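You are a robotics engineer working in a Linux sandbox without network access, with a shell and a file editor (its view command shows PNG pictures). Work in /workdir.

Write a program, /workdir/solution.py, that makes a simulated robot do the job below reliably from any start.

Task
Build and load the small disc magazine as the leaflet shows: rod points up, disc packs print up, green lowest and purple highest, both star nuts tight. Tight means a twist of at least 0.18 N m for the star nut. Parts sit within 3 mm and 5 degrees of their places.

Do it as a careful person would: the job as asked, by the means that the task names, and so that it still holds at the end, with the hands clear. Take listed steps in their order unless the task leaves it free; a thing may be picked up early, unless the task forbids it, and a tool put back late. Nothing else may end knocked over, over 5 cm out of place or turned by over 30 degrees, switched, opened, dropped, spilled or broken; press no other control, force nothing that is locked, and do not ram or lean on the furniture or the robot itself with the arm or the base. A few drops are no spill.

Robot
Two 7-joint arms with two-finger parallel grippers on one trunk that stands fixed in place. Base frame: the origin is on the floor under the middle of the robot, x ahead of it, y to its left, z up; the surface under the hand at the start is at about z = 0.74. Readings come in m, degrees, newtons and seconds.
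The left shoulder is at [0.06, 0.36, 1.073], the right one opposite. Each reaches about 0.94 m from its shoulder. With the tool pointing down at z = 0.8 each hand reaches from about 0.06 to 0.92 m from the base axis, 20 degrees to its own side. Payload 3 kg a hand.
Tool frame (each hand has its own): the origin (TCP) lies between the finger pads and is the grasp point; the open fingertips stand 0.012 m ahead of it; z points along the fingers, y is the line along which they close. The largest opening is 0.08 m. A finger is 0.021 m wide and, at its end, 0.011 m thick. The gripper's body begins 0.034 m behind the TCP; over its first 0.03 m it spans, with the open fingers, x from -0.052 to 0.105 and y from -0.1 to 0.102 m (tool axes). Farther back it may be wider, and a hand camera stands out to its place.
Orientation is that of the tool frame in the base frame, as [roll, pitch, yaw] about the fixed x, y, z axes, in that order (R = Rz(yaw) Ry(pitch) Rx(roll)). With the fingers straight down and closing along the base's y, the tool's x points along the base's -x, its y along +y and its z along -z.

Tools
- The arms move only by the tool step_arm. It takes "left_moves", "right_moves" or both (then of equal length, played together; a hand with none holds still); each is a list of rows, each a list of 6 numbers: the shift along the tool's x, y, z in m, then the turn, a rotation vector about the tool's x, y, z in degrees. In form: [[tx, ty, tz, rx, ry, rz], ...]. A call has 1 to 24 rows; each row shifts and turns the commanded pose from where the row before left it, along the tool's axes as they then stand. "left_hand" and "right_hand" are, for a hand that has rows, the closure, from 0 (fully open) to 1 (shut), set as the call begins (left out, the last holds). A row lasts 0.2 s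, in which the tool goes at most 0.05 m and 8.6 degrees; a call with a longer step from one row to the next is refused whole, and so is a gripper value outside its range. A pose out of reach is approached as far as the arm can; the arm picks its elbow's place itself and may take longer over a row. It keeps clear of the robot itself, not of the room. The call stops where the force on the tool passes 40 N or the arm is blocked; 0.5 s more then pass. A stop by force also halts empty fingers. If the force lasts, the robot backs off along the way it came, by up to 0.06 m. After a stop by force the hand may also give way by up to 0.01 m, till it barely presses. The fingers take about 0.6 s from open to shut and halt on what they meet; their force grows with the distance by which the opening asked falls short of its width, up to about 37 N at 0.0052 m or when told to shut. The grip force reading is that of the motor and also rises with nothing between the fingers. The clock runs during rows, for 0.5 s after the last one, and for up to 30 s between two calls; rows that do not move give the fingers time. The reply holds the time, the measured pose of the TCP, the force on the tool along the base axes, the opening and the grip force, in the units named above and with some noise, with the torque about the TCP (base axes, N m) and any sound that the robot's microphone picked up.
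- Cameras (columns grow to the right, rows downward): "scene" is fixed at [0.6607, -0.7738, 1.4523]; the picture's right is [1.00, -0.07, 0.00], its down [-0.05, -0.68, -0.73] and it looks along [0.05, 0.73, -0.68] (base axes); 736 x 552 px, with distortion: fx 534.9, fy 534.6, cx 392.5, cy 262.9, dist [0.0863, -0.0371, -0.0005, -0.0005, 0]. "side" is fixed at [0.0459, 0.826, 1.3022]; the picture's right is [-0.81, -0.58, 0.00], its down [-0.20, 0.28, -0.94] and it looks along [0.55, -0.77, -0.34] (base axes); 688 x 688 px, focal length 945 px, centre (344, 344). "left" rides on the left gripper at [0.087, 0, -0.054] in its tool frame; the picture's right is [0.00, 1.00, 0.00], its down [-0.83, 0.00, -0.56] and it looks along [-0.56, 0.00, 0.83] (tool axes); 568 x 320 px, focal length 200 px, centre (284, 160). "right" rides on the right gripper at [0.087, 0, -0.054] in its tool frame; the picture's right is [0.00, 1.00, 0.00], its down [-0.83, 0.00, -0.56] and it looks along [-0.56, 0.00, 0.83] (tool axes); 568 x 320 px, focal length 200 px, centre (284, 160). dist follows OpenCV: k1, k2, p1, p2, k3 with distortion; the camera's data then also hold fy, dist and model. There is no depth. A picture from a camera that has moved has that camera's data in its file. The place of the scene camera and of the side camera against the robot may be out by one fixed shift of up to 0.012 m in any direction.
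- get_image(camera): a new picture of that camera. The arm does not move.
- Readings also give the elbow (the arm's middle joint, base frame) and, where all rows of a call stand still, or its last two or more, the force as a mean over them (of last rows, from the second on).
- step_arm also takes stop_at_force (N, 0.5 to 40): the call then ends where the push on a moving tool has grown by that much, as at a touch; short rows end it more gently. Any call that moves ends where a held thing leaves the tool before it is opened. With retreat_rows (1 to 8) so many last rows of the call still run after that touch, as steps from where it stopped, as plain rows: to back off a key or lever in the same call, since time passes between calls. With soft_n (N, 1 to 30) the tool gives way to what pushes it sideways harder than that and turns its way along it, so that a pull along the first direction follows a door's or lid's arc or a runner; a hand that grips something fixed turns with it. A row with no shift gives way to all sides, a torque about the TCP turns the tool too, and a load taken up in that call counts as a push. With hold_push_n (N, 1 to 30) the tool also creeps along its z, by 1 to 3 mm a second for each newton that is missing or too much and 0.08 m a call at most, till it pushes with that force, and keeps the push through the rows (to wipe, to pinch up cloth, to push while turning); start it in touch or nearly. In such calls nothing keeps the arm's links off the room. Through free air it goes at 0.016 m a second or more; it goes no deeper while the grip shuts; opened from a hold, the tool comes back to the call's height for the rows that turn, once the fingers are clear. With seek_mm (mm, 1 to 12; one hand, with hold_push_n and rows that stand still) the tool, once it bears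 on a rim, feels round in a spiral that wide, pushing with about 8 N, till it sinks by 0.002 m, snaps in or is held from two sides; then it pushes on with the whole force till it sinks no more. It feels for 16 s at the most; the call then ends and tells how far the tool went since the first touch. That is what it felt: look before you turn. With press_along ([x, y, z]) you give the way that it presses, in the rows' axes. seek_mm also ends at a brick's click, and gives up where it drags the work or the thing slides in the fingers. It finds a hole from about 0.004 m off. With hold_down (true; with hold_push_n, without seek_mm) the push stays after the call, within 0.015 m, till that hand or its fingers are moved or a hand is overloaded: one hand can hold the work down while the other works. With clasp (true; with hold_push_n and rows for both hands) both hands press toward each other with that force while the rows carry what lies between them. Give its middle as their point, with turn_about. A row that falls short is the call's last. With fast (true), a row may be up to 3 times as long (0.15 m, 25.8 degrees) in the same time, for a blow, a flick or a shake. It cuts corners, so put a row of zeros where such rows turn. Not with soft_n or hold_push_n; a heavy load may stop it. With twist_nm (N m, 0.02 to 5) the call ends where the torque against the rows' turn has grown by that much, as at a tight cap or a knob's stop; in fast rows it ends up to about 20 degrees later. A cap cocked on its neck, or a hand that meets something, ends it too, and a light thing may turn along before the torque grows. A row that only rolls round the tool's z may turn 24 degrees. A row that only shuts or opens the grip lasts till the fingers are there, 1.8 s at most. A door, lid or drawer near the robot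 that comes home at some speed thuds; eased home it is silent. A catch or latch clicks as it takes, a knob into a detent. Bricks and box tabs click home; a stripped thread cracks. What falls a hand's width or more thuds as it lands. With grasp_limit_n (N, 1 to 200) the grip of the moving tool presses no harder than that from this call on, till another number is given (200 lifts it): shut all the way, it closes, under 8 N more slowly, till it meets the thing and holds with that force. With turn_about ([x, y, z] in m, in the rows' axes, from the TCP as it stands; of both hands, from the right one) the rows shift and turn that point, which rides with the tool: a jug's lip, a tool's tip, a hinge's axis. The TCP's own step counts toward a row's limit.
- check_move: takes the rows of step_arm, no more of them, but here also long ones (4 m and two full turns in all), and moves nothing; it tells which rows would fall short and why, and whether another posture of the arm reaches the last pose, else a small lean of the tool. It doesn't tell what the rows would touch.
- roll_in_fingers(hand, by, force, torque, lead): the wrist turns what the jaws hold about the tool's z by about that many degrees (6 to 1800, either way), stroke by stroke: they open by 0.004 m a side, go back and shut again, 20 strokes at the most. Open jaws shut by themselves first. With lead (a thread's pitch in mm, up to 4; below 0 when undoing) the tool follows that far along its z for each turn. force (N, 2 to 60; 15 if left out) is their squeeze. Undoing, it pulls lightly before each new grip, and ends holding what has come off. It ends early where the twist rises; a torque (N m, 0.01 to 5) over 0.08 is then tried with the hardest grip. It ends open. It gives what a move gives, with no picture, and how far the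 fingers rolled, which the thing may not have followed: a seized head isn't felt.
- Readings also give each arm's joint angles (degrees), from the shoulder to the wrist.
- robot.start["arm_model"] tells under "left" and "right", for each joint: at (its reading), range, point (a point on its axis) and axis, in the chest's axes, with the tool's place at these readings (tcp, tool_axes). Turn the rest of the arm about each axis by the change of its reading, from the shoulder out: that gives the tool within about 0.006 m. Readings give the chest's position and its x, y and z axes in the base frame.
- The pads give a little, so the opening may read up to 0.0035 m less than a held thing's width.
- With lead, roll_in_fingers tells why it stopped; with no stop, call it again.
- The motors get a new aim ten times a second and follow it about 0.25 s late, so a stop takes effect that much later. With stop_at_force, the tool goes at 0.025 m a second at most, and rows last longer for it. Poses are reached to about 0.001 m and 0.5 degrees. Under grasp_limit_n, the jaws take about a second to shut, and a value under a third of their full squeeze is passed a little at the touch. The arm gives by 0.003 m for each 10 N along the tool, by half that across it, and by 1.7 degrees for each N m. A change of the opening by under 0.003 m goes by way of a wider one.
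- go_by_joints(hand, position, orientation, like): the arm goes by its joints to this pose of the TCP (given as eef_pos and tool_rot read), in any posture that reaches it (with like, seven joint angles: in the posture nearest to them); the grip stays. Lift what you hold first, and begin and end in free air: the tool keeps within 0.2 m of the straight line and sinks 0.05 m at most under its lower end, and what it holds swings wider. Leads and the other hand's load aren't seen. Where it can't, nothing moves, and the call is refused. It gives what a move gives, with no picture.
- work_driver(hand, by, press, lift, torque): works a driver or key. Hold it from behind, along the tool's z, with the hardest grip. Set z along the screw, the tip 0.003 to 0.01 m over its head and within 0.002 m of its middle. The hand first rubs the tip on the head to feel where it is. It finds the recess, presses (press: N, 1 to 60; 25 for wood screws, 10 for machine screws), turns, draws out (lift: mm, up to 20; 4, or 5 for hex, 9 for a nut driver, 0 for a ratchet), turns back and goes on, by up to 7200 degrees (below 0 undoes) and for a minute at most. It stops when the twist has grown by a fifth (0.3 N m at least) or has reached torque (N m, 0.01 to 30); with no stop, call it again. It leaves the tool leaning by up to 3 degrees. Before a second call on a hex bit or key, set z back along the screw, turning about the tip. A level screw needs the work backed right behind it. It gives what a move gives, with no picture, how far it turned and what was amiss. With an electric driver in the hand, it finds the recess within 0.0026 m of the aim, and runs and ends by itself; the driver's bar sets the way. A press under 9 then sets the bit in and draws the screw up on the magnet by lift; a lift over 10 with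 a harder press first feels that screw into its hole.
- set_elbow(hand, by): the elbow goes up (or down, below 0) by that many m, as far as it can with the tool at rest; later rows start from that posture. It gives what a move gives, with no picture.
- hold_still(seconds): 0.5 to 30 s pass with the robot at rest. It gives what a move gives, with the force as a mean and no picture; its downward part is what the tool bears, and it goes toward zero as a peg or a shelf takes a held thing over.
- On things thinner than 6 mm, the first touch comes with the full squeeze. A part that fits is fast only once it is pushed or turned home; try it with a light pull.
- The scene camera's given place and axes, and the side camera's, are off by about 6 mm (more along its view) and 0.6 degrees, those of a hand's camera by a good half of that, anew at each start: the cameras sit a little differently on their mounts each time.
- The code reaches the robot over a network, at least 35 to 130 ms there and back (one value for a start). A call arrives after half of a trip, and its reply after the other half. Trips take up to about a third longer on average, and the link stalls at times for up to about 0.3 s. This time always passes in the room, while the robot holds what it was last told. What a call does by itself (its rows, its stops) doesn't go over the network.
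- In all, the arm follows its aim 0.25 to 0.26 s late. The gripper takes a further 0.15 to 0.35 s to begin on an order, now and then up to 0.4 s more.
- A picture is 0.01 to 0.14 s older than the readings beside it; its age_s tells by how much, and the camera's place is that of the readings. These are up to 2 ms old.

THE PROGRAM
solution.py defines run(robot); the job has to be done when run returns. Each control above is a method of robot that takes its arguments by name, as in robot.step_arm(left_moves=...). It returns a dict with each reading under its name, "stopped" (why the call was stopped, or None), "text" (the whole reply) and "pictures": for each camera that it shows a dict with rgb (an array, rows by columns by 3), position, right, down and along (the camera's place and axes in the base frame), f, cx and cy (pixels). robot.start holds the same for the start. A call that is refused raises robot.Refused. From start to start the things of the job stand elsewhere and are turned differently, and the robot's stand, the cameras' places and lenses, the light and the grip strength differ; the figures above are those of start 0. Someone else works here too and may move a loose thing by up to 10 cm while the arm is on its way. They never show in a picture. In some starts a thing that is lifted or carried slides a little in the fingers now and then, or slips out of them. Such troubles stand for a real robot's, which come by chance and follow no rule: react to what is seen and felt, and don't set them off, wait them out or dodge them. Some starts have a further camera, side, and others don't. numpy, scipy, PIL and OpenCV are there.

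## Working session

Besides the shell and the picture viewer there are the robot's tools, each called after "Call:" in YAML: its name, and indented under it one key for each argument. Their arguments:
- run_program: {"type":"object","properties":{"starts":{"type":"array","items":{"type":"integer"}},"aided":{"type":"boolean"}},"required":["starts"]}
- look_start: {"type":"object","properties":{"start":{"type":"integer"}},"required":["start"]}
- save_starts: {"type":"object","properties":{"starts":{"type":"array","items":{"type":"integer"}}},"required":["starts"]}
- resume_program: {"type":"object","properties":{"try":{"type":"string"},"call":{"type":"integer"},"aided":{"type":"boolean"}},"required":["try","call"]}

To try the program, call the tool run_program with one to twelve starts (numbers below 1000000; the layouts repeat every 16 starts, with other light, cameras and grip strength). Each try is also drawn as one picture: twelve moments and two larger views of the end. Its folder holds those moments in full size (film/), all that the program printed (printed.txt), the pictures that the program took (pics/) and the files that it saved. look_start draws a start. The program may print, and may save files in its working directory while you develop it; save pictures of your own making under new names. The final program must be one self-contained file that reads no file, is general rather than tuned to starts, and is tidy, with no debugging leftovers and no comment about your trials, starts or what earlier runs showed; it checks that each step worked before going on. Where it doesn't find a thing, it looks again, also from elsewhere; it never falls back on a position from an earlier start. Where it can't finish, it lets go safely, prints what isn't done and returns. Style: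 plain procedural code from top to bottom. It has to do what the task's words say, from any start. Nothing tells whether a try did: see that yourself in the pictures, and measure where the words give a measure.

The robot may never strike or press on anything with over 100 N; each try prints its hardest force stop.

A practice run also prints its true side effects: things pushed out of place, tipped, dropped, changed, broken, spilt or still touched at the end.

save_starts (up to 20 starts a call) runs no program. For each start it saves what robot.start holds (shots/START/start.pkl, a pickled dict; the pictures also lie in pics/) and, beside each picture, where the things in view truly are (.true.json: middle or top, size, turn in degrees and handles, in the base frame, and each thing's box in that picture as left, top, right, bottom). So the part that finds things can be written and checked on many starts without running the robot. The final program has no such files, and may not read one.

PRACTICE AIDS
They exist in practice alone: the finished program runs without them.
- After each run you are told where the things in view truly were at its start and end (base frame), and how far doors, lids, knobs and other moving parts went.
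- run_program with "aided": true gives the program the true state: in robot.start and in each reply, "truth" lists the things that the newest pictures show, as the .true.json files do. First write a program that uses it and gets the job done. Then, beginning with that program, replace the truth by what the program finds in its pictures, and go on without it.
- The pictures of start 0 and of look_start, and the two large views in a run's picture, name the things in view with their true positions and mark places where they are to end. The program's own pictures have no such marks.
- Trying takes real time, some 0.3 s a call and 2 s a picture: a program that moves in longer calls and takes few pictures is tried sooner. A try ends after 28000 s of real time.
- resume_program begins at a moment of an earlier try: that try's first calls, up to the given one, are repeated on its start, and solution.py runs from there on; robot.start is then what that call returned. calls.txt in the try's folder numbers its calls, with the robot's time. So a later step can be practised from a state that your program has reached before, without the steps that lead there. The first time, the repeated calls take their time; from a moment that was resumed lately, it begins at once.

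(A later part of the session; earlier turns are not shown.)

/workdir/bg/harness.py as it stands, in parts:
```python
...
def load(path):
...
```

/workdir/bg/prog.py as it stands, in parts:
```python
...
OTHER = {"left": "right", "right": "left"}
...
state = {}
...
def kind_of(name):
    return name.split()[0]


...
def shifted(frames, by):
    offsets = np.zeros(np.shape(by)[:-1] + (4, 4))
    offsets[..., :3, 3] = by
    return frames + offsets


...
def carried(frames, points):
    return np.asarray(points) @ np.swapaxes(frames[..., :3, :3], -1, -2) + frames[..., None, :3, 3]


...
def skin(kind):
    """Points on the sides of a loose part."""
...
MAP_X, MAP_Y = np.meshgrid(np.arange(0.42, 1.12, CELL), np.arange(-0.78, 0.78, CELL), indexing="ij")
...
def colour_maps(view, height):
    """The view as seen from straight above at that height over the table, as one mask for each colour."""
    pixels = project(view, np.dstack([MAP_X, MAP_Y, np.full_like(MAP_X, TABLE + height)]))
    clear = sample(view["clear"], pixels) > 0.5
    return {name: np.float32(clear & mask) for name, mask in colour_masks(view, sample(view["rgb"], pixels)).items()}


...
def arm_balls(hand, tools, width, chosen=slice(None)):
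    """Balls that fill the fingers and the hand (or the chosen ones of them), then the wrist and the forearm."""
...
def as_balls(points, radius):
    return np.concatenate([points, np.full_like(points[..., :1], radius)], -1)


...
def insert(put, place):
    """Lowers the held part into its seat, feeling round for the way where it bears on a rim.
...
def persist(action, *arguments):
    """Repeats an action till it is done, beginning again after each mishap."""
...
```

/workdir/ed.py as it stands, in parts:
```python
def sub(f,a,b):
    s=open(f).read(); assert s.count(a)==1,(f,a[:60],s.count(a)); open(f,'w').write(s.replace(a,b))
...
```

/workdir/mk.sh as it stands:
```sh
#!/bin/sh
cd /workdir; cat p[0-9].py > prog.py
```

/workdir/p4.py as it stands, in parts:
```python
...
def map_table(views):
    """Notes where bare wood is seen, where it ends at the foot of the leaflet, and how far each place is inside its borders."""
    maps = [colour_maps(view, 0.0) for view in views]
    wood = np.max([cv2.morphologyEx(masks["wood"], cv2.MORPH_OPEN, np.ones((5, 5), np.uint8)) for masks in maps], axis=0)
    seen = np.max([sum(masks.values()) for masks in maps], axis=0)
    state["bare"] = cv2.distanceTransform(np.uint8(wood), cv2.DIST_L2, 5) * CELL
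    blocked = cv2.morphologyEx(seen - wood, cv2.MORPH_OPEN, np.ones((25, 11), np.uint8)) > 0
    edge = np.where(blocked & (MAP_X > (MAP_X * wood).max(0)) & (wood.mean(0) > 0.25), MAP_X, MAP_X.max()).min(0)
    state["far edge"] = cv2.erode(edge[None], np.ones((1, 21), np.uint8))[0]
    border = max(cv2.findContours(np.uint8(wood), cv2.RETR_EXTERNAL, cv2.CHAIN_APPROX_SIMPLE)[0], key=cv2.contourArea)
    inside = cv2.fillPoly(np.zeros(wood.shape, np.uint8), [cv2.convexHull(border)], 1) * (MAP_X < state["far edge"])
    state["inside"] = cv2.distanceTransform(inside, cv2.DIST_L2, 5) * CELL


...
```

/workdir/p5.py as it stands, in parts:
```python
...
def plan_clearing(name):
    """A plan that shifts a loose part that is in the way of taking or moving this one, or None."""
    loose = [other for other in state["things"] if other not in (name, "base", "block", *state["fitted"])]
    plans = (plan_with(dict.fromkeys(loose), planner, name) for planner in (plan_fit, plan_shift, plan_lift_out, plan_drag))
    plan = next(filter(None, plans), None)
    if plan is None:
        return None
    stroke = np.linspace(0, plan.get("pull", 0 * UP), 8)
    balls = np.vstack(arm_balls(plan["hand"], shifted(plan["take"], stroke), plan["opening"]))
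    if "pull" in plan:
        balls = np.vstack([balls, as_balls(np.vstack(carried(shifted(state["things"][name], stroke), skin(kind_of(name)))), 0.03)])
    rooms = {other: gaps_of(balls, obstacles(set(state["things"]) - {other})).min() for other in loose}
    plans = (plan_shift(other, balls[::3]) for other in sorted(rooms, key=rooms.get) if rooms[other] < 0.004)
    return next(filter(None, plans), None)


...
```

```bash
cd /workdir; cat p6.py; cat dev.py; cat t12.py
```

```text
# ---------------------------------------------------------------- taking a part and putting it down

def grasp(hand, name, frame, width):
    """Shuts the fingers on a part that is at that frame, and checks by their opening that they hold it."""
    held = squared(inv(tool_of(hand)) @ frame)
    set_jaws(hand, 0)
    print("DBG grip", name, hand, reading(hand, "width"), (held[:3, 3] * 1000).round(1), reading(hand, "contact_force"))
    if abs(reading(hand, "width") - width + 0.0012) > 0.0035:
        set_jaws(hand, width + 2 * GAP)
        raise Mishap("The fingers did not get hold of the %s." % name)
    state["things"].pop(name, None)
    state["in block"].discard(name)
    state["held"] = {"hand": hand, "name": name, "frame": held, "width": reading(hand, "width"), "opening": width + 2 * GAP}


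def take(plan):
    """Measures the part from above and again from close by, and grips it as planned."""
    name, hand, opening = plan["name"], plan["hand"], plan["opening"]
    print("DBG plan", name, hand, round(plan["ease"], 2), as_poses(hand, plan["take"]).round(3), as_poses(hand, plan["put"]).round(3), "handover" in plan, "t", state["reading"]["time"])
    planned = state["things"][name]
    grip = inv(planned) @ plan["take"]
    over = 0.035 * unit(UP - plan["take"][:3, 1] * plan["take"][2, 1])
    measure(name, look_from(hand, at_height(plan["take"], max(TRAVEL_HEIGHT, plan["take"][2, 3] + 0.05))))
    if norm((state["things"][name] - planned)[:2, 3]) > 0.004:
        raise Mishap("The %s lies a little off." % name)
    set_jaws(hand, opening)
    state["failed"].append(plan["take"])
    approach(hand, shifted(state["things"][name] @ grip, over), opening, obstacles([name]), 0)
    measure(name, look(hand))
    tool = state["things"][name] @ grip
    settle(hand, shifted(tool, over), tolerance=0.0008)
    if feel_to(hand, tool, 5) and norm((tool - tool_of(hand))[:3, 3]) > 0.003:
        raise Mishap("The fingers met something on their way to the %s." % name)
    settle(hand, tool, tolerance=0.0005)
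    grasp(hand, name, state["things"][name], opening - 2 * GAP)
    state["failed"].pop()


def hand_over(giver, taker, grip, width):
    """Passes the held part to the other hand."""
    held = state["held"]
    hand, other = held["hand"], OTHER[held["hand"]]
    park(other)
    tools = meeting_place(hand, {hand: giver, other: taker}, {hand: held["opening"], other: width + 2 * GAP})
    print("DBG meet", tools[hand][:3, 3].round(2))
    carry(tools[hand])
    settle(hand, at_height(tools[hand], tool_of(hand)[2, 3]), tolerance=0.001)
    part = tool_of(hand) @ held["frame"]
    tool = min(part @ turn("z", np.array([-90, 90])) @ grip, key=lambda tool: norm(tool - tools[other]))
    move(other, at_height(tool @ upright(0, 0, -0.12), 1.02), rest=0, **{other + "_hand": 1 - (width + 2 * GAP) / OPEN})
    move(other, tool @ upright(0, 0, -0.12), 0.025)
    try:
        move(other, tool @ upright(0, 0, -0.04), 0.015)
        settle(other, tool @ upright(0, 0, -0.04), tolerance=0.0008)
        if feel_to(other, tool, 5):
            raise Mishap("The hands did not meet as planned.")
        settle(other, tool, tolerance=0.0005)
        grasp(other, held["name"], part, width)
        set_jaws(hand, held["opening"])
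        other = hand
    finally:
        move(other, tool_of(other) @ upright(0, 0, -0.12), 0.01)
    park(hand)


def fetch(plan):
    take(plan)
    if "handover" in plan:
        hand_over(*plan["handover"])
    carry(plan["put"])


def let_go(frame):
    held, state["held"] = state["held"], None
    note(held["name"], frame)
    set_jaws(held["hand"], held["opening"])
    rise(held["hand"])


def put_down():
    """Lowers the held part till the table bears it, and lets go."""
    held = state["held"]
    hand, kind = held["hand"], kind_of(held["name"])
    drop = carried(tool_of(hand) @ held["frame"], skin(kind))[:, 2].min() - TABLE
    feel_to(hand, shifted(tool_of(hand), -(drop + 0.025) * UP), 3, 0.003)
    let_go(at_rest(kind, tool_of(hand) @ held["frame"]))
    if not is_upright(state["things"][held["name"]]):
        state["missing"][held["name"]] = state["things"].pop(held["name"])


def put_aside():
    """Sets the held part down on a free place of the table, upright if the grip allows."""
    held = state["held"]
    park(OTHER[held["hand"]])
    for lift, pitch in itertools.product((0, 0.008, 0.02), (0, 90, -90, 180)):
        goals = shifted(lying_goals(held["name"], turn("x", pitch)), lift * UP)
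        put = len(goals) and easiest(held["hand"], goals @ inv(held["frame"]), held["opening"], obstacles(), 0.001)
        if put:
            carry(put[1])
            break
    put_down()


def drag(plan):
    """Sets a fingertip on a part, or behind it, and moves it over the table."""
    name, hand, tool = plan["name"], plan["hand"], plan["take"]
    print("DBG drag", name, hand, as_poses(hand, tool).round(3), plan["pull"].round(3), plan["opening"], plan["on top"])
    measure(name, look_from(hand, at_height(tool, TRAVEL_HEIGHT)))
    set_jaws(hand, plan["opening"])
    state["failed"].append(tool)
    approach(hand, tool, plan["opening"], obstacles([name]), 0.03)
    settle(hand, shifted(tool, 0.03 * UP), tolerance=0.001)
    if feel_to(hand, shifted(tool, -0.005 * plan["on top"] * UP), 2.5, 0.003) != plan["on top"]:
        give_up_place(name)
    state["dragged"].append((name, (state["things"][name] @ middle_of(kind_of(name)))[:3, 3]))
    state["missing"][name] = shifted(state["things"].pop(name), plan["pull"])
    if plan["on top"]:
        feel_to(hand, shifted(tool_of(hand), -0.0015 * UP), 8)
    print("DBG pressing", reading(hand, "contact_force"), (tool_of(hand) - tool)[:3, 3].round(4))
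    follow(hand, line(hand, shifted(tool_of(hand), plan["pull"])), 0.003, stop_at_force=8)
    print("DBG dragged", reading(hand, "contact_force"), (tool_of(hand) - tool)[:3, 3].round(4), state["reading"]["stopped"])


def shift(plan):
    if "pull" in plan:
        return drag(plan)
    fetch(plan)
    put_down()
    state["shifted"].add(plan["name"])


# ---------------------------------------------------------------- fitting the parts

def insert(put, place):
    """Lowers the held part into its seat, feeling round for the way where it bears on a rim.
    A pack has play between the rods, so it is centred just over its seat and not pressed down."""
    held = state["held"]
    hand, kind, frame = held["hand"], kind_of(held["name"]), held["frame"]
    seated, loose, guided, entry = SEATING[kind]
    seat = seats(kind, hand)[place]
    yaw = heading(put @ frame) - heading(seat)
    tool = seat @ turn("z", yaw if is_round(kind) else 180 * round(yaw / 180)) @ inv(frame)
    prisms, lowest = obstacles(), 0.002 if kind in PACKS else -0.02
    while room(hand, shifted(tool, lowest * UP), held["opening"], prisms) < 0.0005 and lowest < loose - seated + 0.001:
        lowest += 0.001
    move(hand, at_height(tool, tool_of(hand)[2, 3]), 0.02)
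    across = tool[:3, 1]
    for count in range(16):
        aside = np.sqrt(count) * (np.cross(across, UP) * np.cos(2.4 * count) * (0.0005 + 0.00003 * count) + across * np.sin(2.4 * count) * 0.0004)
        for level in tool[2, 3] + np.array([entry - seated + 0.003, lowest]):
            settle(hand, at_height(shifted(tool, aside), tool_of(hand)[2, 3]), frame[:3, 3])
            if tool_of(hand)[2, 3] > level and feel_to(hand, at_height(tool_of(hand), level), 5, 0.003):
                break
        print("DBG lower", held["name"], count, (((tool_of(hand) @ frame) - seat)[:3, 3] * 1000).round(1), "lowest", round(lowest * 1000, 1), reading(hand, "contact_force"))
        if (tool_of(hand) @ frame)[2, 3] < TABLE + guided:
            if kind in PACKS:
                settle(hand, at_height(tool, tool_of(hand)[2, 3]), frame[:3, 3])
            return
        move(hand, shifted(tool_of(hand), 0.004 * UP), 0.01)
    state["failed"].append(put)
    raise Mishap("The %s does not go in." % held["name"])


def screw_down(seat):
    """Rolls the held nut down its post till it is tight."""
    held, state["held"] = state["held"], None
    state["missing"][held["name"]] = seat
    for _ in range(6):
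        text = call("roll_in_fingers", hand=held["hand"], by=1800, force=15, torque=0.25, lead=1.0)["text"]
        print("DBG roll", [line for line in text.split("\n") if not line.startswith(("left", "right", "chest"))], round((tool_of(held["hand"]) @ held["frame"] - seat)[2, 3] * 1000, 1))
        if "rose to the torque" in text:
            note(held["name"], state["missing"].pop(held["name"]))
            return rise(held["hand"])
    raise Mishap("The %s does not get tight." % held["name"])


def install(plan):
    """Fits a part as planned, and checks in a picture that it sits in its place. A nut may be on its post already."""
    name, kind = plan["name"], kind_of(plan["name"])
    posts = [place for place, seat in seats(kind).items() if kind == "nut" and norm((state["things"][name] - seat)[:3, 3] * (1, 1, 0.3)) < 0.003]
    place = (posts or list(seats(kind)))[0]
    if posts:
        take(plan)
    else:
        fetch(plan)
        insert(plan["put"], place)
    hand = state["held"]["hand"]
    seat = seats(kind, hand)[place]
    if kind == "nut":
        screw_down(seat)
    else:
        let_go(seat)
    support = matches(name, seat, look(hand), 2)[-1]
    print("DBG seated", name, round(support, 2))
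    if support < 0.33:
        give_up_place(name)
    state["fitted"][name] = kind, place


def recover():
    """After a mishap: puts down what is held, lifts the hands and finds the parts that have gone astray."""
    if state["held"]:
        put_aside()
    for hand in HANDS:
        rise(hand)
    for name in list(state["missing"]):
        kind, frame = kind_of(name), search(name)
        del state["missing"][name]
        note(name, frame)
        if kind == "rod" and norm(frame - block_hole(name)) < 0.003:
            state["in block"].add(name)
        for place, seat in seats(kind).items() if kind not in ("block", "nut") else ():
            if is_upright(frame) and norm((frame - seat)[:3, 3]) < 0.003:
                state["fitted"][name] = kind, place


def plan_ahead(last_chance):
    """A plan that shifts a part that the growing magazine would put out of reach, or None."""
    base = state["things"]["base"]
    built = {rod: base @ upright(*hole, SEATING["rod"][0]) for rod, hole in zip(BLOCK_HOLES, ROD_HOLES)}
    for name in (*PACKS, "ring", "nut 1", "nut 2"):
        if name not in state["fitted"] and name not in state["shifted"]:
            later = dict(built, ring=base @ upright(0, 0, SEATING["ring"][0])) if kind_of(name) == "nut" else built
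            fitting = plan_with(later, plan_fit, name)
            if fitting is None or fitting["ease"] < 1.2:
                plan = plan_shift(name) or (fitting is None and (last_chance or kind_of(name) != "nut") and plan_drag(name))
                if plan:
                    return plan
    return None


def do_step(step):
    """Does the next thing that a step of the leaflet needs. True once the step is done."""
    recover()
    if len(state["fitted"]) > step:
        return True
    plan = step in (STEPS.index("rod"), STEPS.index("ring")) and plan_ahead(STEPS[step] == "ring")
    if plan:
        shift(plan)
        return False
    names = [name for name in state["things"] if kind_of(name) == STEPS[step] and name not in state["fitted"]]
    names = [name for name in names if name not in state["in block"] and not stands_on_table(state["things"][name])] or names
    plans = list(filter(None, map(plan_fit, names)))
    if plans:
        install(max(plans, key=lambda plan: plan["ease"]))
        return True
    plan = plan_remedy(names)
    if plan is None:
        raise Stuck("There is no way to take the %s." % STEPS[step])
    shift(plan)
    return False


def persist(action, *arguments):
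    """Repeats an action till it is done, beginning again after each mishap."""
    for _ in range(20):
        try:
            if action(*arguments):
                return
        except Mishap as mishap:
            print(mishap)
    raise Stuck("Too many tries went wrong.")


def clear_hands():
    if state["held"]:
        put_aside()
    for hand in HANDS:
        park(hand)
    return True


def run(robot):
    state.clear()
    state.update({"robot": robot, "reading": robot.start, "bases": {}, "fitted": {}, "missing": {}, "held": None,
                  "in block": set(BLOCK_HOLES), "shifted": set(), "failed": [], "dragged": []})
    try:
        persist(find_everything)
        for step in range(len(STEPS)):
            persist(do_step, step)
        print("The magazine is built and loaded.")
    except (Stuck, robot.Refused) as problem:
        print(problem, "Not fitted: %s." % ", ".join(STEPS[len(state["fitted"]):]))
    try:
        persist(clear_hands)
    except (Stuck, robot.Refused) as problem:
        print(problem, "The hands could not be cleared.")
"""development driver: logging, injected drops, experiments"""
import sys,os,json,pickle,time,traceback
os.environ['OMP_NUM_THREADS']='1'
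import numpy as np
from harness import Log
np.set_printoptions(suppress=True,linewidth=200)
NAME={'cylinder':'lift cylinder','plate':'lift plate','green':'fine disc pack','red':'medium disc pack','purple':'coarse disc pack','ring':'ring plate','nut':'star nut','block':'rod block','rod':'guide rod'}
class Dropper(Log):
    def __init__(s,robot,P,seed,chance,wild,kinds):
        Log.__init__(s,robot);s.P=P;s.rng=np.random.default_rng(seed);s.chance=chance;s.wild=wild;s.kinds=kinds;s.seen=None;s.count=None;s.done=set();s.truth=None
    def get_image(s,**kw):
        r=Log.__getattr__(s,'get_image')(**kw)
        if r.get('truth'):s.truth=r['truth']
        return r
    def step_arm(s,**kw):
        P=s.P;raw=Log.__getattr__(s,'step_arm');held=P.state['held']
        if held is not s.seen:
            s.seen=held;s.count=None
            if held and held['name'] not in s.done and P.kind_of(held['name']) in s.kinds:
                s.done.add(held['name'])
                if s.rng.random()<s.chance:s.count=int(s.rng.integers(3,30))
        key=held and held['hand']+'_moves'
        if held and s.count is not None and key in kw and held['hand']+'_hand' not in kw:
            rows=kw[key];h=held['hand']
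            if 'stop_at_force' in kw:s.count=1
            if s.count>len(rows):s.count-=len(rows)
            else:
                raw(**dict(kw,**{key:rows[:s.count]}));rest=rows[s.count:];s.count=None;wild=s.rng.random()<s.wild and 'stop_at_force' not in kw and P.kind_of(held['name'])!='rod'
                if wild:
                    up=P.tool_of(h)[2,:3];raw(**{key:[[*(up*.02).tolist(),0,0,0]]*int(s.rng.integers(3,5))})
                    a=float(s.rng.choice([-1,1])*s.rng.uniform(3,7));raw(**{key:[[0,0,0,0,a,0]]*7})
                more=[] if wild or 'stop_at_force' in kw else rest[:4];P.print('DBG DROP at',(P.tool_of(h)@held['frame'])[:3,3].round(3),(P.tool_of(h)@held['frame'])[:2,2].round(2),len(more))
                raw(**{key:more or [[0.]*6],h+'_hand':max(0.,1-(held['width']+.004)/.08)});raw(**{key:[[0.]*6]*2})
                r=raw(**{key:[[0.]*6],h+'_hand':1.});P.print('DBG INJECT',held['name'],'wild' if wild else '',r[h+'_eef_pos'],r[h+'_width'])
                return r
        return raw(**kw)
def truth_of(robot,name,near=None):
    T=[t for t in robot.truth or [] if t['name']==NAME[name.split()[0]]]
    if near is not None and T:T=[min(T,key=lambda t:np.linalg.norm(np.array(t['centre'])-near))]
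    return [{k:t[k] for k in t if k in('centre','tilt','yaw','foot_top_z')} for t in T]
def main(robot):
    import importlib,cv2,prog as P
    importlib.reload(P);cv2.setNumThreads(1)
    start=int(os.getcwd().split('start')[-1]) if 'start' in os.getcwd() else 0
    modes=json.load(open('/workdir/modes.json'));mode=modes.get(str(start),modes['default'])
    robot=Dropper(robot,P,start,mode.get('chance',0),mode.get('wild',0),mode.get('kinds',list(NAME)));t0=time.time();f=open('dbg.txt','w')
    def p(*a):
        print('[%d]'%robot.n,*a,file=f,flush=True)
        if not str(a[0]).startswith('DBG'):print(str(a[0])[:150],*a[1:])
    P.print=p
    def snap(tag):
        pickle.dump({k:v for k,v in P.state.items() if k not in('robot','reading')},open('%s_%d.pkl'%(tag,robot.n),'wb'))
    search0,around0,step0=P.search,P.views_around,P.do_step
    def search(name):
        F=search0(name);m=(F@P.middle_of(P.kind_of(name)))[:3,3]
        p('DBG FOUND',name,m.round(4),'tilt',round(float(np.degrees(np.arccos(np.clip(F[2,2],-1,1)))),1),'truth',truth_of(robot,name,m));return F
    def around(hand,place):
        v=around0(hand,place)
        if P.state['missing']:snap('views')
        return v
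    def step(k):
        snap('step');return step0(k)
    P.search,P.views_around,P.do_step=search,around,step
    try:
        if 'exp' in mode:importlib.import_module(mode['exp']).go(P,robot,mode,p)
        else:P.run(robot)
    except Exception:
        p('ERROR',traceback.format_exc()[-900:])
    p('DBG real time',round(time.time()-t0),'cwd',os.getcwd())
from t10 import *
RANGE={'block':(.71,.85,.08,.42),'ring':(.62,.9,-.54,-.03),'green':(.57,.92,-.35,0),'red':(.56,.93,-.4,.22),'purple':(.58,.9,-.53,.05),'plate':(.56,.9,-.1,.36),'cylinder':(.56,.94,-.2,.32),'nut':(.58,.92,-.54,.26)}
def foot(n,F):
    x,y,hx,hy,r=SHAPES[kind_of(n)][0][:5];p=rim(hx,hy,r)[0];p=np.c_[p,np.zeros(len(p))];return carried(F,np.vstack([p,p/2]))
def random_world(seed):
    rng=np.random.default_rng(seed);s=seed%16;world(s);B=state['things']['base'];state['things']={'base':B}
    for n in LOOSE:
        k=kind_of(n);x0,x1,y0,y1=RANGE[k]
        while True:
            F=upright(rng.uniform(x0,x1),rng.uniform(y0,y1),TABLE,rng.uniform(-125,-50) if k=='block' else rng.uniform(0,180));p=foot(n,F)
            th=state['things']
            if np.hypot(F[0,3]-.06,abs(F[1,3])-.36)>.885 or p[:,0].min()<.54:continue
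            if (np.interp(p[:,1],MAP_Y[0],state['far edge'])-p[:,0]).min()<.04:continue
            if distances(p,obstacles(set(th)-{'base'})).min()<.004:continue
            if len(th)>1 and distances(p,obstacles(['base'])).min()<.025:continue
            note(n,F);break
    bare=np.minimum(MAP_X-.53,state['far edge'][None]-MAP_X);bare=np.minimum(bare,.6-np.abs(MAP_Y))
    d=distances(np.c_[MAP_X.ravel(),MAP_Y.ravel(),np.full(MAP_X.size,TABLE)],obstacles()).min(0).reshape(MAP_X.shape)
    state['bare']=np.maximum(np.minimum(bare,d-.005),0)
if __name__=='__main__':
  for s in range(int(sys.argv[1]),int(sys.argv[2])):
    random_world(s);t0=time.time();out.clear()
    try:
        for step in range(12):persist(do_step,step)
    except Stuck as e:out.append('STUCK %s'%e)
    print(s,round(time.time()-t0),'; '.join(out),flush=True)
```

```bash
cd /workdir; cat t10.py | head -70; timeout 550 python t12.py 17 18
```

```text
import prog
from prog import *
from data import *
import types,time,sys,pickle,os
np.set_printoptions(suppress=True,linewidth=200,precision=3)
NAME={'cylinder':'lift cylinder','plate':'lift plate','green':'fine disc pack','red':'medium disc pack','purple':'coarse disc pack','ring':'ring plate','nut':'star nut','block':'rod block'}
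BY=[-.03,.17,.07,-.03,.07,.07,-.03,-.13,-.03,-.13,.02,.02,-.03,-.03,.02,.07]
def world(s):
    f=f'v/world{s}.pkl'
    if not os.path.exists(f):
        st=harness.load(f'runs/0{12 if s<8 else 13}_start{s}')[0][2]; st=dict(st); st.pop('pictures')
        state.update(robot=types.SimpleNamespace(start=st),reading=st,mounts={})
        views=[]
        for c,rd,p,t in survey(s):
            if c in HANDS: state['reading']=rd; views.append(as_view(c,p))
        map_table(views)
        pickle.dump((st,truths(s),state['bare'],state['far edge']),open(f,'wb'))
    st,T,bare,edge=pickle.load(open(f,'rb'))
    B=upright(.73,BY[s],TABLE)
    state.clear(); state.update({"robot":types.SimpleNamespace(start=st),"reading":st,"mounts":{},"bases":{'left':B,'right':B},"fitted":{},"missing":{},"held":None,"in block":set(BLOCK_HOLES),"shifted":set(),"failed":[],"dragged":[],"things":{'base':B},"bare":bare,"far edge":edge,"inside":cv2.distanceTransform(np.uint8((MAP_X>.53)&(MAP_X<edge)),cv2.DIST_L2,5)*CELL})
    n=0
    for t in T:
        k=[k for k,m in NAME.items() if m==t['name']]
        if not k:continue
        k=k[0];F=upright(*t['centre'][:2],TABLE,t['yaw']+(90 if k=='ring' else 0))
        if k=='nut':n+=1;k='nut %d'%n
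        note(k,F)
def show(p):
    if p is None:return None
    h=p['hand'];a=as_poses(h,p['take']);b=as_poses(OTHER[h] if 'handover' in p else h,p['put'])
    return '%s:%s e%.1f l%d y%d>l%d y%d%s'%(p['name'],h[0],p['ease'],norm(a[3:5]).round(),a[5],norm(b[3:5]).round(),b[5],' HO' if 'handover' in p else '')
out=[]
def teleport(plan):
    name=plan['name'];F=state['things'][name]
    if 'handover' in plan: G=plan['put']@inv(plan['handover'][2])
    else: G=plan['put']@squared(inv(plan['take'])@F)
    state['in block'].discard(name);return G
def m_shift(plan):
    if 'pull' in plan:
        state['dragged'].append((plan['name'],(state['things'][plan['name']]@middle_of(kind_of(plan['name'])))[:3,3]))
        note(plan['name'],shifted(state['things'][plan['name']],0.75*plan['pull']));out.append(('DRAG' if plan['on top'] else 'SWEEP')+' %s %s %s %s'%(plan['name'],plan['opening'],plan['pull'].round(2),as_poses(plan['hand'],plan['take'])[3:].round()));return
    G=at_rest(kind_of(plan['name']),teleport(plan));note(plan['name'],G);state['shifted'].add(plan['name']);out.append('SHIFT '+show(plan)+' to %s'%G[:2,3].round(2))
def m_install(plan):
    name=plan['name'];kind=kind_of(name);place,seat=next(iter(seats(kind).items()));teleport(plan)
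    note(name,seat);state['fitted'][name]=kind,place
    if plan['ease']<1.5 or 'handover' in plan:out.append(show(plan))
prog.shift=m_shift;prog.install=m_install;prog.recover=lambda:None
if __name__=='__main__':
  for s in map(int,sys.argv[1:]) if sys.argv[1:] else range(16):
    world(s);t0=time.time();out.clear()
    try:
        for step in range(12):persist(do_step,step)
    except Stuck as e:out.append('STUCK %s'%e)
    print(s,round(time.time()-t0),'; '.join(out),flush=True)
17 169 DRAG cylinder 0 [ 0.05 -0.03  0.  ] [  0.  -0. -90.]; DRAG cylinder 0 [0.02 0.03 0.  ] [  0.  -0. -90.]; DRAG cylinder 0 [ 0.01 -0.03  0.  ] [  0.  -0. -90.]; DRAG cylinder 0 [ 0.01 -0.03  0.  ] [  0.  -0. -90.]; DRAG cylinder 0 [0.02 0.03 0.  ] [  0.  -0. -90.]; DRAG cylinder 0 [-0.03  0.05  0.  ] [  0.  -0. -90.]; DRAG cylinder 0 [-0.01  0.03  0.  ] [ 0. -0. 75.]; DRAG cylinder 0 [ 0.03 -0.02  0.  ] [ 0. -0. 75.]; DRAG cylinder 0 [0.03 0.01 0.  ] [ 0. -0. 75.]; DRAG cylinder 0 [-0.02 -0.03  0.  ] [ 0. -0. 75.]; DRAG cylinder 0 [0.03 0.01 0.  ] [ 0. -0. 75.]; DRAG cylinder 0 [0.04 0.04 0.  ] [ 0. -0. 75.]; DRAG cylinder 0 [0.03 0.01 0.  ] [  0.  -0. -75.]; DRAG cylinder 0 [0.03 0.02 0.  ] [ 0. -0. 75.]; DRAG cylinder 0 [-0.03  0.01  0.  ] [ 0. -0. 75.]; DRAG cylinder 0 [0.03 0.02 0.  ] [  0.  -0. -75.]; DRAG cylinder 0 [ 0.02 -0.02  0.  ] [ 0. -0. 75.]; DRAG cylinder 0 [-0.02 -0.03  0.  ] [ 0. -0. 75.]; DRAG cylinder 0 [0.03 0.01 0.  ] [ 0. -0. 75.]; DRAG cylinder 0 [-0.02 -0.03  0.  ] [ 0. -0. 75.]; STUCK Too many tries went wrong.
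```

```bash
cd /workdir; cat ed.py; cat > /tmp/e.py <<'EOF'
import sys; sys.path.insert(0,'/workdir')
from ed import *
sub('p5.py','''    if "pull" in plan:
        balls = np.vstack([balls, as_balls(np.vstack(carried(shifted(state["things"][name], stroke), skin(kind_of(name)))), 0.03)])
''','''    if "pull" in plan:
        balls = np.vstack([balls, as_balls(np.vstack(carried(shifted(state["things"][name], stroke), skin(kind_of(name)))), 0.03)])
    else:
        balls = np.vstack([balls, arm_balls(OTHER[plan["hand"]] if "handover" in plan else plan["hand"], plan["put"], plan["opening"])])
''')
sub('p5.py','"""A plan that shifts a loose part that is in the way of taking or moving this one, or None."""','"""A plan that shifts a loose part that is in the way of taking, moving or placing this one, or None."""')
EOF
python /tmp/e.py; ./mk.sh; timeout 550 python t12.py 17 18
```

```text
def sub(f,a,b):
    s=open(f).read(); assert s.count(a)==1,(f,a[:60],s.count(a)); open(f,'w').write(s.replace(a,b))
def swap(f,start,end,new):
    s=open(f).read(); a=s.index(start); b=s.index(end,a+1) if end else len(s); open(f,'w').write(s[:a]+new+s[b:])
17 26 SHIFT rod 1:l e3.2 l0 y-58>l0 y-50 to [0.62 0.33]; SHIFT green:r e3.2 l0 y62>l0 y70 to [ 0.63 -0.1 ]; SHIFT ring:r e3.2 l0 y-20>l0 y60 to [ 0.78 -0.21]; SHIFT nut 1:r e3.2 l0 y55>l0 y70 to [ 0.74 -0.06]; ring:r e1.4 l30 y59>l30 y90
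```

```bash
cd /workdir; ls -la /tmp/bad.pkl; cat rp.py; ls runs | tail -40 | tr '\n' ' '; ls runs/028_start150; ls shots | tr '\n' ' '
```

```text
-rw-r--r-- 1 agent agent 221055165 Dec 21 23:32 /tmp/bad.pkl
"""replay helpers: rebuild views and state from a run folder"""
import prog, pickle, types, glob, numpy as np, cv2, harness
from prog import *
np.set_printoptions(suppress=True,linewidth=200,precision=4)
_L={}
def log(run):
    if run not in _L:
        _L.clear(); _L[run]=harness.load('runs/'+run)
    return _L[run]
def reading_at(run,n):
    L=log(run)
    while 'left_eef_pos' not in L[n][2]: n-=1
    return L[n][2]
def view_at(run,n):
    L=log(run); c=L[n][1]['camera']; state['reading']=reading_at(run,n)
    return as_view(c,L[n][2]['pictures'][c])
def restore(run,n,tag='views'):
    L=log(run); state.clear(); state.update(pickle.load(open('runs/%s/%s_%d.pkl'%(run,tag,n),'rb')))
    state.update(robot=types.SimpleNamespace(start=L[0][2]),reading=reading_at(run,n));patch()
def patch():
    state.setdefault('dragged',[])
    if 'inside' not in state and 'far edge' in state: state['inside']=cv2.distanceTransform(np.uint8((MAP_X>.53)&(MAP_X<state['far edge'])),cv2.DIST_L2,5)*CELL
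def views_before(run,n,k=6):
    L=log(run); idx=[i for i in range(n+1) if L[i][0]=='get_image'][-k:]
    return [view_at(run,i) for i in idx],idx
def truth(run,n):
    return log(run)[n][2].get('truth')
def draw(name,frames,views,out='v/a.png',half=70,scale=3,cols=3,centre=None):
    from sheet import sheet
    ims=[]
    for v in views:
        c=project(v,(frames[0]@middle_of(kind_of(name)))[:3,3] if centre is None else np.array(centre)); x0=int(np.clip(c[0]-half*1.3,0,568-2.6*half-1));y0=int(np.clip(c[1]-half,0,320-2*half))
        im=np.uint8(np.clip(v['raw'] if 'raw' in v else v['rgb'],0,255))[y0:y0+2*half,x0:x0+int(2.6*half)]; im=cv2.resize(im,None,fx=scale,fy=scale,interpolation=cv2.INTER_CUBIC)
        for F,col in zip(frames,[(255,0,0),(0,255,0),(0,0,255),(255,255,0),(255,0,255),(0,255,255)]):
            rows=seen_outline(name,F,v)
            for p in project(v,carried(F,rows[:,:3])): cv2.circle(im,(int((p[0]-x0+.5)*scale),int((p[1]-y0+.5)*scale)),1,col,-1)
        ims.append(im)
    sheet(ims,out,cols,1)
def case(tag):
    c=pickle.load(open('cases/%s.pkl'%tag,'rb')); state.clear(); state.update(c['state']); state['robot']=types.SimpleNamespace(start=c['start'])
    V=[];patch()
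    for cam,rd,p in c['shots']:
        state['reading']=rd; v=as_view(cam,p); v['raw']=p['rgb']; V.append(v)
    return c['name'],c['truth'],V
def crops(views,centre,half=45,scale=3):
    ims=[]
    for v in views:
        c=project(v,np.array(centre)); im=cv2.getRectSubPix(np.uint8(v['raw']),(2*half,2*half),(float(round(c[0])),float(round(c[1]))))
        ims.append(cv2.resize(im,None,fx=scale,fy=scale,interpolation=cv2.INTER_CUBIC))
    return ims
def rod_frame(mid,axis):
    axis=unit(np.array(axis,float)); F=rotated(180*unit(axis+UP+1e-9)); return shifted(F,np.array(mid)-0.053*axis)
def after(run,n):
    """state after the FOUND line at call n (rods only)"""
    import os,re
    steps=sorted(int(re.findall(r'\d+',f)[0]) for f in os.listdir('runs/'+run) if f.startswith('step_'))
    restore(run,max(s for s in steps if s<n),'step'); SHAPES['junk']=SHAPES['rod']; state['reading']=reading_at(run,n)
    l=[l for l in open('runs/%s/dbg.txt'%run) if l.startswith('[%d] DBG search'%n)][-1]
    name=re.search(r'search (rod \d)',l).group(1); v=[np.array(x.split(),float) for x in re.findall(r'\[([^\]]*)\]',l)[2:]]
    state['missing'].pop(name,None); state['things'][name]=rod_frame(*v); return name
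def plot(title='',S=700,extra=()):
    im=np.full((int(.52*S),int(1.1*S),3),235,np.uint8); px=lambda p:(int((.55-p[1])*S),int((1.02-p[0])*S))
    for name,F in state['things'].items():
        if name=='base':
            for x,y,hx,hy,r,*_ in SHAPES['base']:
                cv2.polylines(im,[np.array([px(p) for p in carried(F,np.c_[rim(hx,hy,r)[0]+(x,y),np.zeros(len(rim(hx,hy,r)[0]))])][::1])],False,(0,0,0),1) if hx==r else cv2.polylines(im,[cv2.convexHull(np.array([px(p) for p in carried(F,np.c_[rim(hx,hy,r)[0]+(x,y),np.zeros(len(rim(hx,hy,r)[0]))])]))],True,(0,0,0),1)
        else:
            P=carried(F,skin(kind_of(name))); col=(0,0,220) if kind_of(name) in('rod','junk') else (120,120,120)
            cv2.polylines(im,[cv2.convexHull(np.array([px(p) for p in P]))],True,col,1); cv2.putText(im,name[:3]+name[-1],px(P.mean(0)),0,.35,col)
            if kind_of(name)=='rod': cv2.circle(im,px(carried(F,[(0,0,.106)])[0]),3,(0,160,0),-1)
    for p in extra: cv2.circle(im,px(p),1,(200,0,0),-1)
    cv2.polylines(im,[np.array([px(p) for p in zip(state['far edge'],MAP_Y[0])])],False,(0,0,0)); cv2.putText(im,title,(5,15),0,.5,(0,0,0)); return im
def rodcase(f):
    c=pickle.load(open(f if '/' in f else 'rods/%s.pkl'%f,'rb')); state.clear(); state.update(c['state']); state['robot']=types.SimpleNamespace(start=c['start']); SHAPES['junk']=SHAPES['rod']
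    V=[];patch()
    for cam,rd,p in c['shots']:
        state['reading']=rd; v=as_view(cam,p); v['raw']=p['rgb']; V.append(v)
    return c,V
025_start120 025_start121 025_start122 025_start123 026_start128 026_start129 026_start130 026_start131 026_start132 026_start133 026_start134 026_start135 026_start136 026_start137 026_start138 026_start139 027_start140 027_start141 027_start142 027_start143 027_start144 027_start145 027_start146 027_start147 027_start148 027_start149 027_start150 027_start151 028_start140 028_start143 028_start144 028_start145 028_start150 028_start152 028_start153 028_start154 028_start155 028_start156 028_start157 028_start158 calls.txt
dbg.txt
film.png
log.pkl
log0218.pkl
printed.txt
solution.py
0 1 10 11 12 13 14 15 2 3 4 5 6 7 8 9 
```

```bash
cd /workdir; cat > x.py <<'EOF'
from rp import *
bad=pickle.load(open('/tmp/bad.pkl','rb'))
state['mounts']={}
def edges(V):
    maps = [colour_maps(view, 0.0) for view in V]
    wood = np.max([cv2.morphologyEx(masks["wood"], cv2.MORPH_OPEN, np.ones((5, 5), np.uint8)) for masks in maps], axis=0)
    seen = np.max([sum(masks.values()) for masks in maps], axis=0)
    blocked = cv2.morphologyEx(seen - wood, cv2.MORPH_OPEN, np.ones((25, 11), np.uint8)) > 0
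    return np.where(blocked & (MAP_X > (MAP_X * wood).max(0)) & (wood.mean(0) > 0.25), MAP_X, MAP_X.max()).min(0),wood
for run,V,raw in bad:
    e,wood=edges(V)
    med=np.median(e[e<1.11])
    idx=np.flatnonzero(e<med-0.03)
    ok=np.flatnonzero(wood.mean(0)>.25)
    e2=cv2.morphologyEx(e[None],cv2.MORPH_CLOSE,np.ones((1,15),np.uint8))[0]
    print(run,'median',med.round(3),'n',(e<1.11).sum(),'table y',MAP_Y[0,ok[[0,-1]]].round(2),'notch',MAP_Y[0,idx].round(3)[[0,-1]] if len(idx) else '',len(idx),e.min().round(3),'->',e2.min().round(3))
EOF
python x.py
```

```text
012_start1 median 0.99 n 141 table y [-0.43  0.77] notch [-0.435 -0.432] 2 0.855 -> 0.969
012_start2 median 0.924 n 137 table y [-0.54  0.67] notch [0.666 0.666] 1 0.846 -> 0.9
012_start4 median 0.993 n 140 table y [-0.53  0.66] notch [0.657 0.66 ] 2 0.846 -> 0.975
013_start10 median 0.993 n 140 table y [-0.57  0.62] notch [0.618 0.618] 1 0.807 -> 0.984
013_start11 median 1.005 n 139 table y [-0.58  0.61] notch [0.609 0.612] 2 0.807 -> 0.993
014_start4 median 0.996 n 140 table y [-0.54  0.66] notch  0 0.972 -> 0.972
018_start34 median 0.93 n 127 table y [-0.54  0.68] notch  0 0.903 -> 0.909
020_start52 median 0.99 n 143 table y [-0.54  0.67] notch  0 0.966 -> 0.966
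023_start82 median 0.927 n 128 table y [-0.53  0.67] notch [0.663 0.666] 2 0.885 -> 0.906
023_start85 median 0.987 n 143 table y [-0.54  0.67] notch  0 0.963 -> 0.963
026_start129 median 0.999 n 139 table y [-0.44  0.77] notch [-0.438 -0.435] 2 0.891 -> 0.978
026_start130 median 0.933 n 124 table y [-0.54  0.67] notch  0 0.903 -> 0.909
027_start142 median 0.996 n 147 table y [-0.59  0.62] notch  0 0.981 -> 0.984
027_start143 median 1.014 n 141 table y [-0.54  0.66] notch  0 0.99 -> 0.996
027_start144 median 0.996 n 143 table y [-0.63  0.57] notch  0 0.975 -> 0.978
028_start143 median 1.017 n 140 table y [-0.54  0.66] notch  0 0.999 -> 0.999
```

```bash
cd /workdir; cat > /tmp/e.py <<'EOF'
import sys; sys.path.insert(0,'/workdir')
from ed import *
sub('p4.py','''    state["far edge"] = cv2.erode(edge[None], np.ones((1, 21), np.uint8))[0]
''','''    state["far edge"] = cv2.erode(cv2.dilate(edge[None], np.ones((1, 9), np.uint8)), np.ones((1, 29), np.uint8))[0]
''')
EOF
python /tmp/e.py; ./mk.sh; cat exp5.py | head -40; cat modes.json; cat dev_solution.py; grep -h "DBG roll" runs/028_start15[05678]/dbg.txt | cut -c1-400
```

```text
"""every rod is dropped once; rods that cannot be recovered are left as junk"""
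import numpy as np,dev
def go(P,robot,mode,p):
    S=P.state;S.clear();S.update({"robot": robot, "reading": robot.start, "bases": {}, "fitted": {}, "missing": {}, "held": None,"in block": set(P.BLOCK_HOLES), "shifted": set(), "failed": [],"dragged":[],"tilt":mode['tilt']})
    P.SHAPES['junk']=P.SHAPES['rod'];shift0=P.plan_shift;P.plan_shift=lambda n,*a:None if 'junk' in n else shift0(n,*a)
    P.plan_ahead=lambda *a:None
    P.persist(P.find_everything)
    for step in range(2):P.persist(P.do_step,step)
    for k in range(4):
        try:P.persist(P.do_step,len(S['fitted']))
        except P.Stuck as e:
            p('LOST',e)
            if S['held']:return
            for n in list(S['missing']):del S['missing'][n]
            for n in [n for n in S['things'] if n.startswith('rod') and n not in S['fitted'] and n not in S['in block']]:S['things']['junk %d'%k]=S['things'].pop(n)
{"default": {}, "140": {"exp": "exp5", "chance": 1, "kinds": ["rod"], "tilt": 0}, "141": {"exp": "exp5", "chance": 1, "kinds": ["rod"], "tilt": 0}, "142": {"exp": "exp5", "chance": 1, "kinds": ["rod"], "tilt": 0}, "143": {"exp": "exp5", "chance": 1, "kinds": ["rod"], "tilt": 0}, "144": {"exp": "exp5", "chance": 1, "kinds": ["rod"], "tilt": 0}, "145": {"exp": "exp5", "chance": 1, "kinds": ["rod"], "tilt": 0}, "146": {"chance": 0.35, "kinds": ["cylinder", "plate", "green", "red", "purple", "ring", "nut"]}, "147": {"chance": 0.35, "kinds": ["cylinder", "plate", "green", "red", "purple", "ring", "nut"]}, "148": {"chance": 0.35, "kinds": ["cylinder", "plate", "green", "red", "purple", "ring", "nut"]}, "149": {"chance": 0.35, "kinds": ["cylinder", "plate", "green", "red", "purple", "ring", "nut"]}, "150": {"chance": 0.35, "kinds": ["cylinder", "plate", "green", "red", "purple", "ring", "nut"]}, "151":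 {"chance": 0.35, "kinds": ["cylinder", "plate", "green", "red", "purple", "ring", "nut"]}, "152": {"exp": "exp5", "chance": 1, "kinds": ["rod"], "tilt": 0}, "153": {"exp": "exp5", "chance": 1, "kinds": ["rod"], "tilt": 0}, "154": {"exp": "exp5", "chance": 1, "kinds": ["rod"], "tilt": 0}, "155": {"chance": 1, "wild": 0.7, "kinds": ["cylinder"]}, "156": {"chance": 1, "wild": 0.7, "kinds": ["cylinder"]}, "157": {"chance": 1, "wild": 0.7, "kinds": ["cylinder"]}}import sys; sys.path.insert(0,'/workdir')
def run(robot):
    import dev
    dev.main(robot)
[544] DBG roll ['time: 1053.1', 'fingers rolled: 1060.0', 'strokes: 7'] 4.6
[545] DBG roll ['time: 1116.9', 'fingers rolled: 900.0', 'strokes: 6'] 1.6
[546] DBG roll ['time: 1152.3', 'fingers rolled: 209.0', 'strokes: 4', 'stopped: the twist at the wrist rose to the torque asked for'] 0.8
[575] DBG roll ['time: 1256.7', 'fingers rolled: 1050.0', 'strokes: 7'] 2.7
[576] DBG roll ['time: 1321.1', 'fingers rolled: 900.0', 'strokes: 6'] -0.6
[577] DBG roll ['time: 1358.3', 'fingers rolled: 249.0', 'strokes: 4', 'stopped: the twist at the wrist rose to the torque asked for'] -1.5
[604] DBG roll ['time: 1157.6', 'fingers rolled: 1060.0', 'strokes: 7'] 3.2
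[605] DBG roll ['time: 1220.9', 'fingers rolled: 900.0', 'strokes: 6'] 0.6
[606] DBG roll ['time: 1255.8', 'fingers rolled: 209.0', 'strokes: 4', 'stopped: the twist at the wrist rose to the torque asked for'] 0.2
[636] DBG roll ['time: 1360.0', 'fingers rolled: 1060.0', 'strokes: 7'] 3.5
[637] DBG roll ['time: 1424.3', 'fingers rolled: 900.0', 'strokes: 6'] 2.1
[638] DBG roll ['time: 1487.3', 'fingers rolled: 407.0', 'strokes: 7'] 2.7
[639] DBG roll ['time: 1504.6', 'fingers rolled: 62.0', 'strokes: 2', 'stopped: the twist at the wrist rose to the torque asked for'] 3.1
[451] DBG roll ['time: 815.1', 'fingers rolled: 1060.0', 'strokes: 7'] 3.5
[452] DBG roll ['time: 879.7', 'fingers rolled: 900.0', 'strokes: 6'] 1.7
[453] DBG roll ['time: 916.1', 'fingers rolled: 209.0', 'strokes: 4', 'stopped: the twist at the wrist rose to the torque asked for'] 1.0
[484] DBG roll ['time: 1021.7', 'fingers rolled: 1050.0', 'strokes: 7'] 3.8
[485] DBG roll ['time: 1086.0', 'fingers rolled: 900.0', 'strokes: 6'] 0.4
[486] DBG roll ['time: 1121.7', 'fingers rolled: 234.0', 'strokes: 4', 'stopped: the twist at the wrist rose to the torque asked for'] 0.4
[465] DBG roll ['time: 866.4', 'fingers rolled: 1060.0', 'strokes: 7'] 3.7
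[466] DBG roll ['time: 929.2', 'fingers rolled: 900.0', 'strokes: 6'] 0.7
[467] DBG roll ['time: 964.5', 'fingers rolled: 209.0', 'strokes: 4', 'stopped: the twist at the wrist rose to the torque asked for'] 0.6
[498] DBG roll ['time: 1070.0', 'fingers rolled: 1060.0', 'strokes: 7'] 2.3
[499] DBG roll ['time: 1132.9', 'fingers rolled: 900.0', 'strokes: 6'] 0.3
[500] DBG roll ['time: 1168.2', 'fingers rolled: 209.0', 'strokes: 4', 'stopped: the twist at the wrist rose to the torque asked for'] -1.1
[506] DBG roll ['time: 1028.9', 'fingers rolled: 1040.0', 'strokes: 7'] 3.3
[507] DBG roll ['time: 1092.4', 'fingers rolled: 910.0', 'strokes: 6'] 0.0
[508] DBG roll ['time: 1128.3', 'fingers rolled: 235.0', 'strokes: 4', 'stopped: the twist at the wrist rose to the torque asked for'] -0.6
[532] DBG roll ['time: 1227.9', 'fingers rolled: 1070.0', 'strokes: 7'] 3.9
[533] DBG roll ['time: 1292.5', 'fingers rolled: 890.0', 'strokes: 6'] 1.5
[534] DBG roll ['time: 1328.2', 'fingers rolled: 209.0', 'strokes: 4', 'stopped: the twist at the wrist rose to the torque asked for'] 0.5
```

```bash
cd /workdir; cat > exp6.py <<'EOF'
"""ring and nuts only; after each nut the twist that it holds is measured"""
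import numpy as np
def go(P,robot,mode,p):
    S=P.state;S.clear();S.update({"robot": robot, "reading": robot.start, "bases": {}, "fitted": {}, "missing": {}, "held": None,"in block": set(P.BLOCK_HOLES), "shifted": set(), "failed": [],"dragged":[]})
    P.plan_ahead=lambda *a:None;P.STEPS=("ring","nut","nut","rod")
    call0=P.call;count=[0]
    def call(name,**kw):
        r=call0(name,**kw)
        if name=='roll_in_fingers' and 'rose to the torque' in r['text']:
            h=kw['hand'];count[0]+=1
            def step(a,**k):
                q=call0('step_arm',**{h+'_moves':[[0,0,0,0,0,a]]+[[0.]*6]*4},**k);return q
            q=step(0);p('open',q[h+'_torque'],q[h+'_width'])
            call0('step_arm',**{h+'_moves':[[0.]*6],h+'_hand':1.});q=step(0);p('shut',q[h+'_torque'],q[h+'_width'],q[h+'_grasp_force'],q[h+'_tool_rot'])
            sign=1 if count[0]==1 else -1
            for part in (sign,-sign):
                out=[]
                for a in [1]*8+[2]*6+[5]*4:
                    q=step(part*a);out.append((round(q[h+'_tool_rot'][2],1),q[h+'_torque'][2]))
                    if abs(q[h+'_torque'][2])>0.45 and part*q[h+'_torque'][2]*np.sign(out[-1][1]*part)>0 and len(out)>3 and part==1:break
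                p('turn',part,out)
            call0('step_arm',**{h+'_moves':[[0.]*6],h+'_hand':0.5})
        return r
    P.call=call
    P.persist(P.find_everything)
    for step in range(3):P.persist(P.do_step,step)
EOF
python - <<'EOF'
import json
m=json.load(open('/workdir/modes.json'));m['160']={'exp':'exp6'};m['161']={'exp':'exp6'};json.dump(m,open('/workdir/modes.json','w'))
EOF
cp dev_solution.py solution.py
```

```text
(no output)
```

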